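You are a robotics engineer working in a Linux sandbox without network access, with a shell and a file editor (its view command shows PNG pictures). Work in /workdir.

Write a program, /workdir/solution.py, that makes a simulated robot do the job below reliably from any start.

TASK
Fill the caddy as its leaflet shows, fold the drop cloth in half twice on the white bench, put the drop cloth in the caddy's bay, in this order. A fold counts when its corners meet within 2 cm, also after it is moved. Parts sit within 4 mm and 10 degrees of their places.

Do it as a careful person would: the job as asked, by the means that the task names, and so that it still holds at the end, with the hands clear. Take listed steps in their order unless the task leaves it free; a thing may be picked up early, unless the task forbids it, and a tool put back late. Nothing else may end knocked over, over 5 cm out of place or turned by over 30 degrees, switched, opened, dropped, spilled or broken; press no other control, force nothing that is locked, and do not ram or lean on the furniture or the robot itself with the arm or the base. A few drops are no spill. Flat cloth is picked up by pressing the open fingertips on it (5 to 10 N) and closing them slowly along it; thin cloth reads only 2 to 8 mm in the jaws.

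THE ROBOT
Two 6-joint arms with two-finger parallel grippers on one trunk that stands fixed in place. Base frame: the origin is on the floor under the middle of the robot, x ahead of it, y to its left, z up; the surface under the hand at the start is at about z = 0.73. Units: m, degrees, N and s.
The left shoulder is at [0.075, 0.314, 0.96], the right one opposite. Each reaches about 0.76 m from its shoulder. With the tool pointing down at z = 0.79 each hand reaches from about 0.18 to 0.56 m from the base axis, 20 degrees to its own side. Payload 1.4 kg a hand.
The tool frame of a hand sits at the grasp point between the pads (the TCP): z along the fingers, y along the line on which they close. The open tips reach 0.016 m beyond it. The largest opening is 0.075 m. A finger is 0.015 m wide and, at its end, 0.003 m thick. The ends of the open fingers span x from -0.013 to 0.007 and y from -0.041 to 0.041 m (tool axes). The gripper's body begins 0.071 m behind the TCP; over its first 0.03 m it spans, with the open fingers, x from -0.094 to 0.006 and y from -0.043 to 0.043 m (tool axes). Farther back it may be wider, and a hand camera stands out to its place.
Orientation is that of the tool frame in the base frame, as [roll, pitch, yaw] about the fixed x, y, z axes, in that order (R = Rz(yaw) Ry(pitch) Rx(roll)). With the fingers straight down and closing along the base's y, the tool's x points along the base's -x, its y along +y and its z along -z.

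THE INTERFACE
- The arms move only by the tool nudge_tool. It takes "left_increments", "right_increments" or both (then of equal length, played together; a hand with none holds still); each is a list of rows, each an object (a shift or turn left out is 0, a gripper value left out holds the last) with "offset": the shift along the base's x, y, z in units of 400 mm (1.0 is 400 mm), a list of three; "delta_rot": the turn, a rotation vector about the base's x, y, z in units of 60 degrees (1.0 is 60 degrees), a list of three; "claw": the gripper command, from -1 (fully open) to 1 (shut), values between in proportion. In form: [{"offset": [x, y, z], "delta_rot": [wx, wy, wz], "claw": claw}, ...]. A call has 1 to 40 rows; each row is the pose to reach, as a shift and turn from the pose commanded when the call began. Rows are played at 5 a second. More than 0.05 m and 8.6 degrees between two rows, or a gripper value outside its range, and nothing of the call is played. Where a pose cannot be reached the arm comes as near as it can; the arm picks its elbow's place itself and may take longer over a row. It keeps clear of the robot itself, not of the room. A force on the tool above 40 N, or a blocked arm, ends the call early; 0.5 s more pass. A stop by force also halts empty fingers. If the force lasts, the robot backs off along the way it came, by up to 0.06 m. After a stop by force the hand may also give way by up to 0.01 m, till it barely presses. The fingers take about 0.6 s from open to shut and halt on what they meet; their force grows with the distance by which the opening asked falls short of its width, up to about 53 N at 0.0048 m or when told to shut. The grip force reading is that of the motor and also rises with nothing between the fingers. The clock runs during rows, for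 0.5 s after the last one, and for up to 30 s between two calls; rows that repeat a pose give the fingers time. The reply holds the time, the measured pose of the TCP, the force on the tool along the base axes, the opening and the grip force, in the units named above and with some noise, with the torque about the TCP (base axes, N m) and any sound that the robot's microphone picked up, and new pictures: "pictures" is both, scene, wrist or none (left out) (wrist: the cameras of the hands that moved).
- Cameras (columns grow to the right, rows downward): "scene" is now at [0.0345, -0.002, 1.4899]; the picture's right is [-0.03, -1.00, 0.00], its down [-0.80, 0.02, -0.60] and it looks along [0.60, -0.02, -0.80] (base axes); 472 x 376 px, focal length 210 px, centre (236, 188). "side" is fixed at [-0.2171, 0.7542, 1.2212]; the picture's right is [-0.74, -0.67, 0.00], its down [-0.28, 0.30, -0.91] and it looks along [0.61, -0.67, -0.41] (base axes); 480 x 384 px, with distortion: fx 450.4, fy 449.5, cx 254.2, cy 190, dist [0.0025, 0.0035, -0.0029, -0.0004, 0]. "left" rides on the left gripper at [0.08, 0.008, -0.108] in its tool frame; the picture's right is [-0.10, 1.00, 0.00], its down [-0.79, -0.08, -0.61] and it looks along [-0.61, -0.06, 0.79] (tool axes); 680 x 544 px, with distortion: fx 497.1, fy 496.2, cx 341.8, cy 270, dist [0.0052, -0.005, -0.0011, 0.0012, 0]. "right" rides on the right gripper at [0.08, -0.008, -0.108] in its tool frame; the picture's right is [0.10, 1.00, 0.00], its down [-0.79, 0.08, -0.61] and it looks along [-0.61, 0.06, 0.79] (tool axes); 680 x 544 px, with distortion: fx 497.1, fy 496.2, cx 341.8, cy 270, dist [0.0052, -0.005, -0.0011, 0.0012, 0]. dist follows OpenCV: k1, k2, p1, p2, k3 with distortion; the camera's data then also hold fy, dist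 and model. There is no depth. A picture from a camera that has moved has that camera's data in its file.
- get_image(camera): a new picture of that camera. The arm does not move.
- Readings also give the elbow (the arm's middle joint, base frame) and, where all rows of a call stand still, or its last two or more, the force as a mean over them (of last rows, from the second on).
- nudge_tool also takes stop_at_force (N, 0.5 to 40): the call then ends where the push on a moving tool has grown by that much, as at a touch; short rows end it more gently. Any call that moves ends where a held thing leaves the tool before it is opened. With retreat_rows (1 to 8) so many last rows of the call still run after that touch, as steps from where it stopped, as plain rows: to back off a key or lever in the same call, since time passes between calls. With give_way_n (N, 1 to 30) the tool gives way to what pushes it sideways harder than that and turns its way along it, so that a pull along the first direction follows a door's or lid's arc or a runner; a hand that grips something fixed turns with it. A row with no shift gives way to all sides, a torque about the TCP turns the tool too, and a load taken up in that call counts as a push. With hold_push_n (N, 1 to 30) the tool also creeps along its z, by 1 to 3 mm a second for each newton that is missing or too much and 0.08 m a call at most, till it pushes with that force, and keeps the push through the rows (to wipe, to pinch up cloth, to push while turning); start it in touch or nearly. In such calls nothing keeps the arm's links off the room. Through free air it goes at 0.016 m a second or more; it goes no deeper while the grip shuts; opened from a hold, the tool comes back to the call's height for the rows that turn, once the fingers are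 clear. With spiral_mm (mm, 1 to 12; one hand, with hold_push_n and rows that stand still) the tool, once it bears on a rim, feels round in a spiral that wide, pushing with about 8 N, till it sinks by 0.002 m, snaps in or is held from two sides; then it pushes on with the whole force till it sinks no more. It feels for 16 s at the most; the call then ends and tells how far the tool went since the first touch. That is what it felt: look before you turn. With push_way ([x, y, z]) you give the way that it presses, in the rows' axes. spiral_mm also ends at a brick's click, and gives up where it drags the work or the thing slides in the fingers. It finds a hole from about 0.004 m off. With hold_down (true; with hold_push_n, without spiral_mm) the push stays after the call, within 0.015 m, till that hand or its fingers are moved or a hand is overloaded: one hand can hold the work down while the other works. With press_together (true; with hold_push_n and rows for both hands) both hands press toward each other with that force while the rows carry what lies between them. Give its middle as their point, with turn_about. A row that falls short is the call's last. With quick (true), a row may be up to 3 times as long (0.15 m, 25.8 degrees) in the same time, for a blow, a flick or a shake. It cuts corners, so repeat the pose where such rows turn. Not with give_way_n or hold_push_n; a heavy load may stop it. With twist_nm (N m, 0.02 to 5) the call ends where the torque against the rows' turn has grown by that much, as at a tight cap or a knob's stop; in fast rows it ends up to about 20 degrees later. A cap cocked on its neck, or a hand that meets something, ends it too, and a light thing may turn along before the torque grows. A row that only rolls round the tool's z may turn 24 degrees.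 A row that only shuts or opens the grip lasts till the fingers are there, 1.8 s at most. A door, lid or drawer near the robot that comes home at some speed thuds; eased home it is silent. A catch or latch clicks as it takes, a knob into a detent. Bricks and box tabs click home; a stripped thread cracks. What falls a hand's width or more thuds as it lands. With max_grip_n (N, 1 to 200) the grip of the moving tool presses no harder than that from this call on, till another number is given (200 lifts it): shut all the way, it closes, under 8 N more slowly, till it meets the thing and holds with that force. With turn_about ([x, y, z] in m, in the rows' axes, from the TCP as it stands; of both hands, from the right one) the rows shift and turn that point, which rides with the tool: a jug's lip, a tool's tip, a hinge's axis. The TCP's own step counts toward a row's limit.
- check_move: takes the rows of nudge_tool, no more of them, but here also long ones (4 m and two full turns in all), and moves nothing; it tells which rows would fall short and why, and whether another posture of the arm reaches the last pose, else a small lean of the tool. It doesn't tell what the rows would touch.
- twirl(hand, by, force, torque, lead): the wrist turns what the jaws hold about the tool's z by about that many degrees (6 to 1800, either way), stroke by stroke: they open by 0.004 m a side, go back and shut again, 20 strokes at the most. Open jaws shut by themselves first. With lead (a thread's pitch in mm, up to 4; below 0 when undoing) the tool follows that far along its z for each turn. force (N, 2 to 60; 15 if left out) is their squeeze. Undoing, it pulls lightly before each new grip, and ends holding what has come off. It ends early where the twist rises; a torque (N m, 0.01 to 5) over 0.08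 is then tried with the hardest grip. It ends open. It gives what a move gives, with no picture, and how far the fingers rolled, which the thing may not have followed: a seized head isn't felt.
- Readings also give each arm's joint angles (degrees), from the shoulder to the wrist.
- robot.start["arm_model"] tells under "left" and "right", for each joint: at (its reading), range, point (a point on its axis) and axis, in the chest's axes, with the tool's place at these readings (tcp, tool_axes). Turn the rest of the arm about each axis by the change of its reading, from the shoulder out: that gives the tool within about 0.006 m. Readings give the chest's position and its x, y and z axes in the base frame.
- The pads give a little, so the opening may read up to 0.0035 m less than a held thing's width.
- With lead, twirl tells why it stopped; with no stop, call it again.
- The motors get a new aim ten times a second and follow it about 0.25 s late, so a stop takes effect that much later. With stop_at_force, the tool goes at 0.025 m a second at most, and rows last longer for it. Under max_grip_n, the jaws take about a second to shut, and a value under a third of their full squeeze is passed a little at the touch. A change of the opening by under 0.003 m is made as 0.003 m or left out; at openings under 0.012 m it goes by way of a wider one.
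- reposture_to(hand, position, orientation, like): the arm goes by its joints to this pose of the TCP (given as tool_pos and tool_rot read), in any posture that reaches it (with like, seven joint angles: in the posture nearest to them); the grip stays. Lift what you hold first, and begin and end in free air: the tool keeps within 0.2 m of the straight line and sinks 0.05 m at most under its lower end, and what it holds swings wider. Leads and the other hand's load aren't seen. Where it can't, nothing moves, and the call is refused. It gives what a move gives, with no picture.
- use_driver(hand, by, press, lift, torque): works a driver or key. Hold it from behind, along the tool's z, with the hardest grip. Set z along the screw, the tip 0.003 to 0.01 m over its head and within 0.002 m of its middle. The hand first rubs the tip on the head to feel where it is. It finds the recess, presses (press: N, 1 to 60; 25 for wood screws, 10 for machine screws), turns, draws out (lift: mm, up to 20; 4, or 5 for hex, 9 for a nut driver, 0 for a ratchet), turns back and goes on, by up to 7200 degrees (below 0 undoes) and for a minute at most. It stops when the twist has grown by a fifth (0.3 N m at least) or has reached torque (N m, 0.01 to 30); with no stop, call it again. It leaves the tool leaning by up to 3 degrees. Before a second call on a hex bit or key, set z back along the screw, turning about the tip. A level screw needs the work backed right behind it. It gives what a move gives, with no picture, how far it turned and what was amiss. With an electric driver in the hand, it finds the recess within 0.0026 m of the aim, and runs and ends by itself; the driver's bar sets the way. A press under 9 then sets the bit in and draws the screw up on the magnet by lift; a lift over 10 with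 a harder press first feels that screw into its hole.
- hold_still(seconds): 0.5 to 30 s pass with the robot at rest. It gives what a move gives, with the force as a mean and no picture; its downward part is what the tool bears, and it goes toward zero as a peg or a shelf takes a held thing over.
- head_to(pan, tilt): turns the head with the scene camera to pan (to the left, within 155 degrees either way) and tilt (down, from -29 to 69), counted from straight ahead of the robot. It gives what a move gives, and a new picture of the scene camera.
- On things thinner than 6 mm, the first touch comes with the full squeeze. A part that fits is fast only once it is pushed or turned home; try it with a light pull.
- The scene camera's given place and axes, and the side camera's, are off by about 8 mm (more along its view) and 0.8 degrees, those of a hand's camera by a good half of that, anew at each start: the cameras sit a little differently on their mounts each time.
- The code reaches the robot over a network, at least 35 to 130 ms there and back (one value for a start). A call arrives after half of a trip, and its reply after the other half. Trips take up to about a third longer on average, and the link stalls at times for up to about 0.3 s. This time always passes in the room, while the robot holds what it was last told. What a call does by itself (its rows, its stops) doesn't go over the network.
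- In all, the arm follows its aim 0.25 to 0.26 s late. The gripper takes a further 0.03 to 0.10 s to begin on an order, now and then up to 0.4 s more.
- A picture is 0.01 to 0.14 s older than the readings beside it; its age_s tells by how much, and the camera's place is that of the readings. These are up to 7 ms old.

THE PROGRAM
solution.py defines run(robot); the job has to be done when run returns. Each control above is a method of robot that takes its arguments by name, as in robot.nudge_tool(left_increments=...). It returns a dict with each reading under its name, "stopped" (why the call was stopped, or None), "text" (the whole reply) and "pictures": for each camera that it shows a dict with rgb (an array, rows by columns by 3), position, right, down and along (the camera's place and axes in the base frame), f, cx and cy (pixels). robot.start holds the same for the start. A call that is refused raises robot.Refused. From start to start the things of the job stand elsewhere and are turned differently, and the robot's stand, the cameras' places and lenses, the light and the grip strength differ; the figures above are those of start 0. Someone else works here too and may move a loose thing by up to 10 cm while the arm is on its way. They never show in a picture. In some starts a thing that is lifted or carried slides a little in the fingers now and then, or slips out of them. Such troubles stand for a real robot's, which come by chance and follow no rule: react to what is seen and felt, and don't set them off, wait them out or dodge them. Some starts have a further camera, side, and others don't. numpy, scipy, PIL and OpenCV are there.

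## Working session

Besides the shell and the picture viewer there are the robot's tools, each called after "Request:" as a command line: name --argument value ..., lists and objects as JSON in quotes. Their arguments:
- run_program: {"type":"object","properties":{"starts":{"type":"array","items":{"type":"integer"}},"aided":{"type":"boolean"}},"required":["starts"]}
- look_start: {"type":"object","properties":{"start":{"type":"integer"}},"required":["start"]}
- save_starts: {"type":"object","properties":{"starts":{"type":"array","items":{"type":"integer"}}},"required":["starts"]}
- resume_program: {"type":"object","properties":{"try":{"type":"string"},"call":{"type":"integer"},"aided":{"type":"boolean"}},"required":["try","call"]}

Start 0 reads:
time: 0.0
left_tool_pos: [0.2924, 0.5578, 0.9511]
left_tool_rot: [179.2, 0.0, -179.4]
left_contact_force: [-0.4, -0.4, -0.9]
left_wrist_torque: [0.01, 0.0, 0.01]
left_width: 0.0751
left_grip_force: 0.1
left_joint angles: [-42.8, 23.2, 0.0, 83.2, 73.1, 90.5, -42.2]
left_elbow: [0.151, 0.3839, 1.203]
right_tool_pos: [0.2524, -0.0969, 1.008]
right_tool_rot: [179.5, -0.6, -179.2]
right_contact_force: [-0.4, -0.9, 0.6]
right_wrist_torque: [0.01, -0.02, 0.01]
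right_width: 0.0751
right_grip_force: 0.0
right_joint angles: [40.4, 9.1, 0.0, 88.4, 82.6, 89.3, 39.6]
right_elbow: [0.1069, -0.2598, 1.221]
chest position: [-0.0, 0.0, 0.9599]
chest axes: [[1.0, 0.0, 0.0], [0.0, 1.0, 0.0], [0.0, 0.0, 1.0]]
head pan, tilt: [-1.5, 52.9]
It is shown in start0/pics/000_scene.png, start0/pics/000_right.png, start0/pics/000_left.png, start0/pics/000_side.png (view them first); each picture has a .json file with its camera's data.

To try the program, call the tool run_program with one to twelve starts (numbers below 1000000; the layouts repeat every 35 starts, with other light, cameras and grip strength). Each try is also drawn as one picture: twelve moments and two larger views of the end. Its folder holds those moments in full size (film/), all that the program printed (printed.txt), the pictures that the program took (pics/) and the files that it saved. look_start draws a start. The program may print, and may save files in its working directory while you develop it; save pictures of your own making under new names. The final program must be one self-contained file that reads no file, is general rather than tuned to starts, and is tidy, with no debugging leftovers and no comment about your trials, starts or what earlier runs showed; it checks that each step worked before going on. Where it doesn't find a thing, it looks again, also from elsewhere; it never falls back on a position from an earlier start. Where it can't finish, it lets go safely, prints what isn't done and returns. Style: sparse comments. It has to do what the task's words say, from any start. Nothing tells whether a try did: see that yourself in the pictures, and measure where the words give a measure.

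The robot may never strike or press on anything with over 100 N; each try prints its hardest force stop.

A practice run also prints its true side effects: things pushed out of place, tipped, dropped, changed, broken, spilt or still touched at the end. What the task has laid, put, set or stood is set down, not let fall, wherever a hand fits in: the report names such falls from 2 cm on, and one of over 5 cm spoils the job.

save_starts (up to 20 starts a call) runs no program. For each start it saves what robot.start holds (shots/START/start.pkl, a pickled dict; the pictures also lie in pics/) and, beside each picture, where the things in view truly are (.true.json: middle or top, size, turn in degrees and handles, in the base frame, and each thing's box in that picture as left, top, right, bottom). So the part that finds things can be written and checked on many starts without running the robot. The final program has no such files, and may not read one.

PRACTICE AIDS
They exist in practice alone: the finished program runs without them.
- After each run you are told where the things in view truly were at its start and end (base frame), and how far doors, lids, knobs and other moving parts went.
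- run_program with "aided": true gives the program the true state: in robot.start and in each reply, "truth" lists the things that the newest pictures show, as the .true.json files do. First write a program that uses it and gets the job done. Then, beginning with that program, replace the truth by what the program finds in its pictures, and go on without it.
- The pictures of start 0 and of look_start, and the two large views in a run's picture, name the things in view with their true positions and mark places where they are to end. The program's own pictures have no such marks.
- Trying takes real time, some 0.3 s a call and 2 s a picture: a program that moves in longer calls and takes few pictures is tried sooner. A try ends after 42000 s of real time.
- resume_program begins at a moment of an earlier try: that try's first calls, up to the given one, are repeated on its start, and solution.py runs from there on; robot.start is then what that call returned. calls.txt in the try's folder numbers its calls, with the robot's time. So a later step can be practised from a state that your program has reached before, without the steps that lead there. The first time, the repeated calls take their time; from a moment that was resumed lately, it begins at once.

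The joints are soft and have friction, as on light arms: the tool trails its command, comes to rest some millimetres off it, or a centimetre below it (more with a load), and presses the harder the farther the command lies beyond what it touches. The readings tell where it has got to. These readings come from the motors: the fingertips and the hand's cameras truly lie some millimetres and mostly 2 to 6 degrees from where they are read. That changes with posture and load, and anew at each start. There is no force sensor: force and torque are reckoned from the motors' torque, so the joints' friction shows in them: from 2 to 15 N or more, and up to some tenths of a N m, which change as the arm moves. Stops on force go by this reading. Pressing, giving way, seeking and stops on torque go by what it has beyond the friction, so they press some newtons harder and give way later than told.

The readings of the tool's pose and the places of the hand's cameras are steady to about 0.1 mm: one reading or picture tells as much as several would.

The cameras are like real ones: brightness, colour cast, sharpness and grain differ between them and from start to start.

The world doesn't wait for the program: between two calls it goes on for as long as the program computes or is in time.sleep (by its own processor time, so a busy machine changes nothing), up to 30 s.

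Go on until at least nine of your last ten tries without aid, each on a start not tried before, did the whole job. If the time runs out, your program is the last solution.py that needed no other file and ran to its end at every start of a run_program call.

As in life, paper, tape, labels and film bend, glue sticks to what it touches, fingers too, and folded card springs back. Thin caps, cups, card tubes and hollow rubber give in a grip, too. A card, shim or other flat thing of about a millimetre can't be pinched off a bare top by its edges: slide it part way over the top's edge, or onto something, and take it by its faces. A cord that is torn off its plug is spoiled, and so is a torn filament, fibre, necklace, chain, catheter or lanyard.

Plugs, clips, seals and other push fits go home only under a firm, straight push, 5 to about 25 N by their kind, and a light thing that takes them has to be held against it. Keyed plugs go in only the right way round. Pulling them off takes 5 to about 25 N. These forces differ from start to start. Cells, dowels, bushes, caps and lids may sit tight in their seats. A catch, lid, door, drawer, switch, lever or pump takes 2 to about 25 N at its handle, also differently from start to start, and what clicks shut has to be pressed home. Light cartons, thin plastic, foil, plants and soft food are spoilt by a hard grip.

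```bash
cd /workdir; ls -laR . | head -50; cat start0/pics/*.json | head -150; nproc; free -g; python3 --version
```

```text
.:
total 16
drwxr-xr-x  4 agent agent 4096 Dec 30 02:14 .
drwxr-xr-x 22 root  root  4096 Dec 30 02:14 ..
drwxr-xr-x  2 agent agent 4096 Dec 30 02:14 pics
drwxr-xr-x  3 agent agent 4096 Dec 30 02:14 start0

./pics:
total 8
drwxr-xr-x 2 agent agent 4096 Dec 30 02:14 .
drwxr-xr-x 4 agent agent 4096 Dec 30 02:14 ..

./start0:
total 12
drwxr-xr-x 3 agent agent 4096 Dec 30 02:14 .
drwxr-xr-x 4 agent agent 4096 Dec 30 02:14 ..
drwxr-xr-x 2 agent agent 4096 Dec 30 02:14 pics

./start0/pics:
total 1420
drwxr-xr-x 2 agent agent   4096 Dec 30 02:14 .
drwxr-xr-x 3 agent agent   4096 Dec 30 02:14 ..
-rw-r--r-- 1 agent agent    274 Jan  1  1970 000_left.json
-rw-r--r-- 1 agent agent 412955 Jan  1  1970 000_left.png
-rw-r--r-- 1 agent agent    275 Jan  1  1970 000_right.json
-rw-r--r-- 1 agent agent 487943 Jan  1  1970 000_right.png
-rw-r--r-- 1 agent agent    198 Jan  1  1970 000_scene.json
-rw-r--r-- 1 agent agent 231792 Jan  1  1970 000_scene.png
-rw-r--r-- 1 agent agent    278 Jan  1  1970 000_side.json
-rw-r--r-- 1 agent agent 288199 Jan  1  1970 000_side.png
{"position": [0.212, 0.5635, 1.0596], "right": [0.0889, 0.996, 0.0139], "down": [0.7865, -0.0787, 0.6126], "along": [0.6113, -0.0435, -0.7903], "f": 497.1, "cx": 341.8, "cy": 270.0, "fy": 496.2, "dist": [0.0052, -0.005, -0.0011, 0.0012, 0], "model": "radial", "age_s": 0.12}{"position": [0.1741, -0.1065, 1.1163], "right": [-0.11, 0.9939, 0.0092], "down": [0.7915, 0.0819, 0.6058], "along": [0.6013, 0.0739, -0.7956], "f": 497.1, "cx": 341.8, "cy": 270.0, "fy": 496.2, "dist": [0.0052, -0.005, -0.0011, 0.0012, 0], "model": "radial", "age_s": 0.114}{"position": [0.0345, -0.002, 1.4899], "right": [-0.0256, -0.9997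, 0.0], "down": [-0.7975, 0.0204, -0.603], "along": [0.6028, -0.0154, -0.7977], "f": 210.1, "cx": 236.0, "cy": 188.0, "age_s": 0.103}{"position": [-0.2171, 0.7542, 1.2212], "right": [-0.7382, -0.6745, 0.0], "down": [-0.2787, 0.305, -0.9106], "along": [0.6143, -0.6723, -0.4132], "f": 450.4, "cx": 254.2, "cy": 190.0, "fy": 449.5, "dist": [0.0025, 0.0035, -0.0029, -0.0004, 0], "model": "radial", "age_s": 0.136}2
               total        used        free      shared  buff/cache   available
Mem:               3           0           3           0           0           3
Swap:              0           0           0
Python 3.13.15
```

View /workdir/start0/pics/000_scene.png

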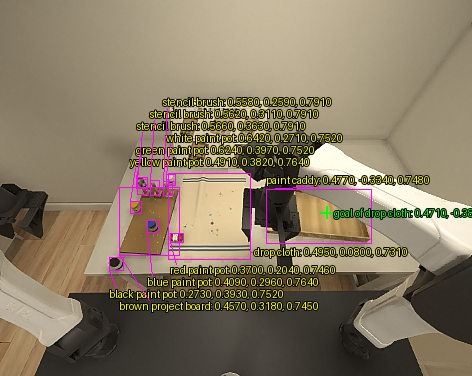

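View /workdir/start0/pics/000_right.png

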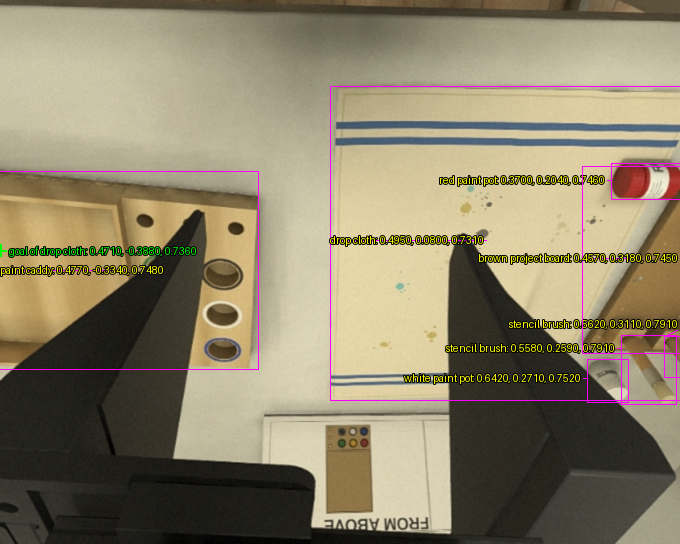

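View /workdir/start0/pics/000_left.png

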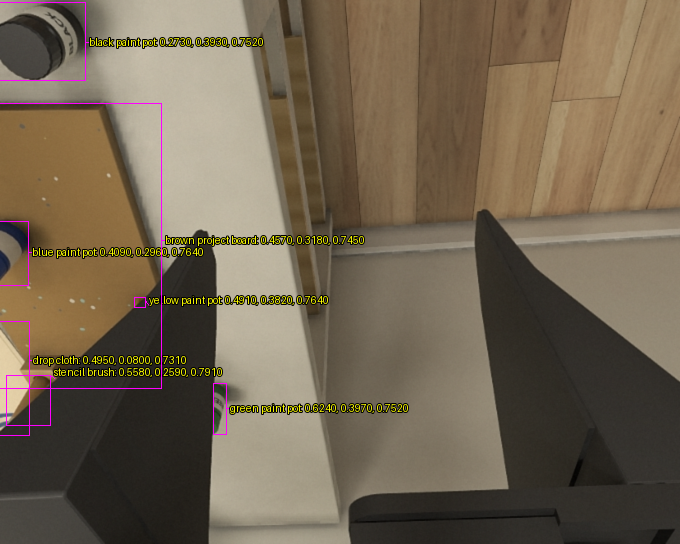

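View /workdir/start0/pics/000_side.png

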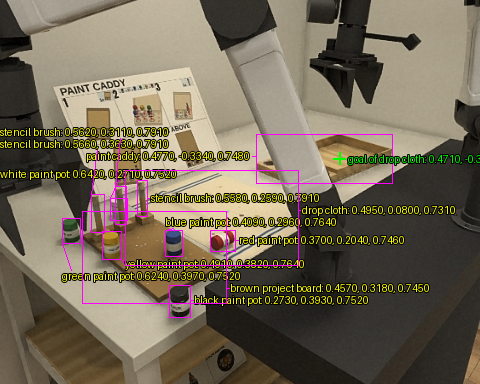

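Request:
save_starts --starts '[0,1,2,3,4,5,6,7,8,9,10,11,12,13,14,15,16,17,18,19]'

```text
shots/0: start.pkl, pics/000_scene.true.json, pics/000_right.true.json, pics/000_left.true.json, pics/000_side.true.json
shots/1: start.pkl, pics/000_scene.true.json, pics/000_right.true.json, pics/000_left.true.json, pics/000_side.true.json
shots/2: start.pkl, pics/000_scene.true.json, pics/000_right.true.json, pics/000_left.true.json, pics/000_side.true.json
shots/3: start.pkl, pics/000_scene.true.json, pics/000_right.true.json, pics/000_left.true.json, pics/000_side.true.json
shots/4: start.pkl, pics/000_scene.true.json, pics/000_right.true.json, pics/000_left.true.json, pics/000_side.true.json
shots/5: start.pkl, pics/000_scene.true.json, pics/000_right.true.json, pics/000_left.true.json, pics/000_side.true.json
shots/6: start.pkl, pics/000_scene.true.json, pics/000_right.true.json, pics/000_left.true.json, pics/000_side.true.json
shots/7: start.pkl, pics/000_scene.true.json, pics/000_right.true.json, pics/000_left.true.json, pics/000_side.true.json
shots/8: start.pkl, pics/000_scene.true.json, pics/000_right.true.json, pics/000_left.true.json, pics/000_side.true.json
shots/9: start.pkl, pics/000_scene.true.json, pics/000_right.true.json, pics/000_left.true.json, pics/000_side.true.json
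shots/10: start.pkl, pics/000_scene.true.json, pics/000_right.true.json, pics/000_left.true.json, pics/000_side.true.json
shots/11: start.pkl, pics/000_scene.true.json, pics/000_right.true.json, pics/000_left.true.json, pics/000_side.true.json
shots/12: start.pkl, pics/000_scene.true.json, pics/000_right.true.json, pics/000_left.true.json, pics/000_side.true.json
shots/13: start.pkl, pics/000_scene.true.json, pics/000_right.true.json, pics/000_left.true.json, pics/000_side.true.json
shots/14: start.pkl, pics/000_scene.true.json, pics/000_right.true.json, pics/000_left.true.json, pics/000_side.true.json
shots/15: start.pkl, pics/000_scene.true.json, pics/000_right.true.json, pics/000_left.true.json, pics/000_side.true.json
shots/16: start.pkl, pics/000_scene.true.json, pics/000_right.true.json, pics/000_left.true.json, pics/000_side.true.json
shots/17: start.pkl, pics/000_scene.true.json, pics/000_right.true.json, pics/000_left.true.json, pics/000_side.true.json
shots/18: start.pkl, pics/000_scene.true.json, pics/000_right.true.json, pics/000_left.true.json, pics/000_side.true.json
shots/19: start.pkl, pics/000_scene.true.json, pics/000_right.true.json, pics/000_left.true.json, pics/000_side.true.json
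```

```bash
cd /workdir; ls shots/0 shots/0/pics; cat shots/0/pics/000_scene.true.json; echo; python3 -c "
import pickle
d=pickle.load(open('shots/0/start.pkl','rb'))
for k,v in d.items():
    if k=='pictures':
        for c,p in v.items(): print(c,{a:(b if a!='rgb' else b.shape) for a,b in p.items()})
    else: print(k,repr(v))
"; pip list 2>/dev/null
```

```text
shots/0:
pics
start.pkl

shots/0/pics:
000_left.json
000_left.png
000_left.true.json
000_right.json
000_right.png
000_right.true.json
000_scene.json
000_scene.png
000_scene.true.json
000_side.json
000_side.png
000_side.true.json
{"time_s": 0.0, "things": [{"name": "paint caddy", "centre": [0.477, -0.334, 0.748], "size": [0.21, 0.376, 0.036], "yaw": 174.0, "tilt": 0, "foot_top_z": [0.73, 0.766], "box": [266, 189, 371, 243]}, {"name": "red paint pot", "centre": [0.37, 0.204, 0.746], "size": [0.03, 0.03, 0.044], "yaw": 5.0, "tilt": 92, "foot_top_z": [0.726, 0.766], "box": [170, 233, 183, 242]}, {"name": "yellow paint pot", "centre": [0.491, 0.382, 0.764], "size": [0.03, 0.03, 0.044], "yaw": -98.0, "tilt": 0, "foot_top_z": [0.742, 0.786], "box": [130, 201, 141, 213]}, {"name": "green paint pot", "centre": [0.624, 0.397, 0.752], "size": [0.03, 0.03, 0.044], "yaw": -158.0, "tilt": 0, "foot_top_z": [0.73, 0.774], "box": [136, 177, 147, 188]}, {"name": "blue paint pot", "centre": [0.409, 0.296, 0.764], "size": [0.03, 0.03, 0.044], "yaw": 72.0, "tilt": 0, "foot_top_z": [0.742, 0.786], "box": [147, 220, 158, 232]}, {"name": "white paint pot", "centre": [0.642, 0.271, 0.752], "size": [0.03, 0.03, 0.044], "yaw": -72.0, "tilt": 0, "foot_top_z": [0.73, 0.774], "box": [166, 174, 175, 185]}, {"name": "black paint pot", "centre": [0.273, 0.393, 0.752], "size": [0.03, 0.03, 0.044], "yaw": -167.0, "tilt": 0, "foot_top_z": [0.73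, 0.774], "box": [109, 257, 123, 270]}, {"name": "stencil brush", "centre": [0.566, 0.363, 0.791], "size": [0.015, 0.015, 0.098], "yaw": -94.0, "tilt": 0, "foot_top_z": [0.742, 0.84], "box": [137, 179, 147, 194]}, {"name": "stencil brush", "centre": [0.562, 0.311, 0.791], "size": [0.015, 0.015, 0.098], "yaw": -94.0, "tilt": 0, "foot_top_z": [0.742, 0.84], "box": [150, 180, 159, 195]}, {"name": "stencil brush", "centre": [0.558, 0.259, 0.791], "size": [0.015, 0.015, 0.098], "yaw": -94.0, "tilt": 0, "foot_top_z": [0.742, 0.84], "box": [163, 181, 172, 195]}, {"name": "drop cloth", "centre": [0.495, 0.08, 0.731], "corners": [[0.693, 0.225, 0.731], [0.296, 0.226, 0.731], [0.297, -0.068, 0.731], [0.693, -0.066, 0.731]], "top_z": 0.741, "own_corners": [[0.296, 0.226, 0.731], [0.297, -0.068, 0.731], [0.693, -0.066, 0.731], [0.693, 0.225, 0.731]], "lies_open": 0.99, "box": [168, 173, 250, 259]}, {"name": "white bench", "top": [0.595, -0.17, 0.73], "size": [1.33, 0.68], "yaw": -90.0}, {"name": "caddy's bay", "top": [0.471, -0.388, 0.736], "size": [0.2, 0.256], "yaw": 174.0}, {"name": "brown project board", "centre": [0.457, 0.318, 0.745], "size": [0.15, 0.29, 0.03], "yaw": -94.0, "tilt": 0, "foot_top_z": [0.73, 0.76], "box": [119, 187, 179, 255]}]}
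stopped None
text 'time: 0.0\nleft_tool_pos: [0.2924, 0.5578, 0.9511]\nleft_tool_rot: [179.2, 0.0, -179.4]\nleft_contact_force: [-0.4, -0.4, -0.9]\nleft_wrist_torque: [0.01, 0.0, 0.01]\nleft_width: 0.0751\nleft_grip_force: 0.1\nleft_joint angles: [-42.8, 23.2, 0.0, 83.2, 73.1, 90.5, -42.2]\nleft_elbow: [0.151, 0.3839, 1.203]\nright_tool_pos: [0.2524, -0.0969, 1.008]\nright_tool_rot: [179.5, -0.6, -179.2]\nright_contact_force: [-0.4, -0.9, 0.6]\nright_wrist_torque: [0.01, -0.02, 0.01]\nright_width: 0.0751\nright_grip_force: 0.0\nright_joint angles: [40.4, 9.1, 0.0, 88.4, 82.6, 89.3, 39.6]\nright_elbow: [0.1069, -0.2598, 1.221]\nchest position: [-0.0, 0.0, 0.9599]\nchest axes: [[1.0, 0.0, 0.0], [0.0, 1.0, 0.0], [0.0, 0.0, 1.0]]\nhead pan, tilt: [-1.5, 52.9]'
time 0.0
left_tool_pos [0.2924, 0.5578, 0.9511]
left_tool_rot [179.2, 0.0, -179.4]
left_contact_force [-0.4, -0.4, -0.9]
left_wrist_torque [0.01, 0.0, 0.01]
left_width 0.0751
left_grip_force 0.1
left_joint angles [-42.8, 23.2, 0.0, 83.2, 73.1, 90.5, -42.2]
left_elbow [0.151, 0.3839, 1.203]
right_tool_pos [0.2524, -0.0969, 1.008]
right_tool_rot [179.5, -0.6, -179.2]
right_contact_force [-0.4, -0.9, 0.6]
right_wrist_torque [0.01, -0.02, 0.01]
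right_width 0.0751
right_grip_force 0.0
right_joint angles [40.4, 9.1, 0.0, 88.4, 82.6, 89.3, 39.6]
right_elbow [0.1069, -0.2598, 1.221]
chest position [-0.0, 0.0, 0.9599]
chest axes [[1.0, 0.0, 0.0], [0.0, 1.0, 0.0], [0.0, 0.0, 1.0]]
head pan, tilt [-1.5, 52.9]
scene {'position': array([ 0.0345, -0.002 ,  1.4899]), 'right': array([-0.0256, -0.9997,  0.    ]), 'down': array([-0.7975,  0.0204, -0.603 ]), 'along': array([ 0.6028, -0.0154, -0.7977]), 'f': 210.1, 'cx': 236.0, 'cy': 188.0, 'age_s': 0.103, 'rgb': (376, 472, 3)}
right {'position': array([ 0.1741, -0.1065,  1.1163]), 'right': array([-0.11  ,  0.9939,  0.0092]), 'down': array([0.7915, 0.0819, 0.6058]), 'along': array([ 0.6013,  0.0739, -0.7956]), 'f': 497.1, 'cx': 341.8, 'cy': 270.0, 'fy': 496.2, 'dist': array([ 0.0052, -0.005 , -0.0011,  0.0012,  0.    ]), 'model': 'radial', 'age_s': 0.114, 'rgb': (544, 680, 3)}
left {'position': array([0.212 , 0.5635, 1.0596]), 'right': array([0.0889, 0.996 , 0.0139]), 'down': array([ 0.7865, -0.0787,  0.6126]), 'along': array([ 0.6113, -0.0435, -0.7903]), 'f': 497.1, 'cx': 341.8, 'cy': 270.0, 'fy': 496.2, 'dist': array([ 0.0052, -0.005 , -0.0011,  0.0012,  0.    ]), 'model': 'radial', 'age_s': 0.12, 'rgb': (544, 680, 3)}
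side {'position': array([-0.2171,  0.7542,  1.2212]), 'right': array([-0.7382, -0.6745,  0.    ]), 'down': array([-0.2787,  0.305 , -0.9106]), 'along': array([ 0.6143, -0.6723, -0.4132]), 'f': 450.4, 'cx': 254.2, 'cy': 190.0, 'fy': 449.5, 'dist': array([ 0.0025,  0.0035, -0.0029, -0.0004,  0.    ]), 'model': 'radial', 'age_s': 0.136, 'rgb': (384, 480, 3)}
arm_model {'left': {'at': [-42.81, 23.16, 0.0, 83.18, 73.1, 90.54, -42.23], 'range': [[-148.0, 173.0], [-88.0, 118.0], [0.0, 0.0], [2.0, 175.0], [-88.0, 88.0], [2.0, 178.0], [-118.0, 118.0]], 'point': [[0.06, 0.3, -0.0409], [0.0747, 0.3136, 0.0], [0.0747, 0.3136, 0.0], [0.1508, 0.3841, 0.2427], [0.3357, 0.5554, 0.2314], [0.3652, 0.5827, 0.1578], [0.3362, 0.5564, 0.1221]], 'axis': [[0.0, 0.0, -1.0], [-0.6796, 0.7336, 0.0], [0.0, 0.0, 0.0], [-0.6796, 0.7336, 0.0], [-0.6796, 0.7336, 0.0], [0.7335, 0.6796, 0.0098], [-0.0007, -0.0136, 0.9999]], 'slides': [False, False, False, False, False, False, False], 'tcp': [0.2923, 0.5577, -0.0089], 'tool_axes': [[-0.9999, -0.0102, -0.0009], [-0.0102, 0.9999, 0.0136], [0.0007, 0.0136, -0.9999]]}, 'right': {'at': [40.37, 9.13, 0.0, 88.45, 82.56, 89.28, 39.56], 'range': [[-148.0, 173.0], [-88.0, 118.0], [0.0, 0.0], [2.0, 175.0], [-88.0, 88.0], [2.0, 178.0], [-118.0, 118.0]], 'point': [[0.06, -0.3, -0.0409], [0.0752, -0.287, 0.0], [0.0752, -0.287, 0.0], [0.1072, -0.2599, 0.2607], [0.2982, -0.0974, 0.2878], [0.3282, -0.072, 0.2137], [0.2977, -0.0973, 0.1785]], 'axis': [[0.0, 0.0, 1.0], [-0.6477, 0.7619, 0.0], [0.0, 0.0, 0.0], [-0.6477, 0.7619, 0.0], [-0.6477, 0.7619, 0.0], [-0.7619, -0.6477, 0.0026], [-0.01, 0.0078, -0.9999]], 'slides': [False, False, False, False, False, False, False], 'tcp': [0.2524, -0.0969, 0.048], 'tool_axes': [[-0.9999, -0.0141, 0.0099], [-0.014, 0.9999, 0.008], [-0.01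, 0.0078, -0.9999]]}}
```

```bash
cd /workdir; mkdir -p v; python3 -c "
import numpy, scipy, cv2, PIL; print(numpy.__version__, scipy.__version__, cv2.__version__, PIL.__version__)
import cv2, numpy as np
for nm,rng in (('a',range(0,6)),('b',range(6,12)),('c',range(12,20))):
    ims=[]
    for s in rng:
        im=cv2.imread(f'shots/{s}/pics/000_scene.png')[110:330,60:420]
        im=cv2.resize(im,None,fx=2.2,fy=2.2,interpolation=cv2.INTER_CUBIC)
        cv2.putText(im,str(s),(5,25),0,1,(0,0,255),2)
        ims.append(im)
    rows=[np.hstack(ims[i:i+2]) for i in range(0,len(ims),2)]
    cv2.imwrite(f'v/scene_{nm}.png',np.vstack(rows))
im=cv2.imread('shots/0/pics/000_side.png')
cv2.imwrite('v/side0.png',cv2.resize(im,None,fx=3,fy=3,interpolation=cv2.INTER_CUBIC))
"; which gcc g++ cc; python3 -c "import matplotlib" ; python3 -c "import torch"; python3 -c "import sklearn"
```

```text
2.3.5 1.16.1 4.12.0 12.3.0which: no gcc in (/usr/local/sbin:/usr/local/bin:/usr/sbin:/usr/bin:/sbin:/bin)
which: no g++ in (/usr/local/sbin:/usr/local/bin:/usr/sbin:/usr/bin:/sbin:/bin)
which: no cc in (/usr/local/sbin:/usr/local/bin:/usr/sbin:/usr/bin:/sbin:/bin)
Traceback (most recent call last):
  File "<string>", line 1, in <module>
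    import matplotlib
ModuleNotFoundError: No module named 'matplotlib'
Traceback (most recent call last):
  File "<string>", line 1, in <module>
    import torch
ModuleNotFoundError: No module named 'torch'
Traceback (most recent call last):
  File "<string>", line 1, in <module>
    import sklearn
ModuleNotFoundError: No module named 'sklearn'
```

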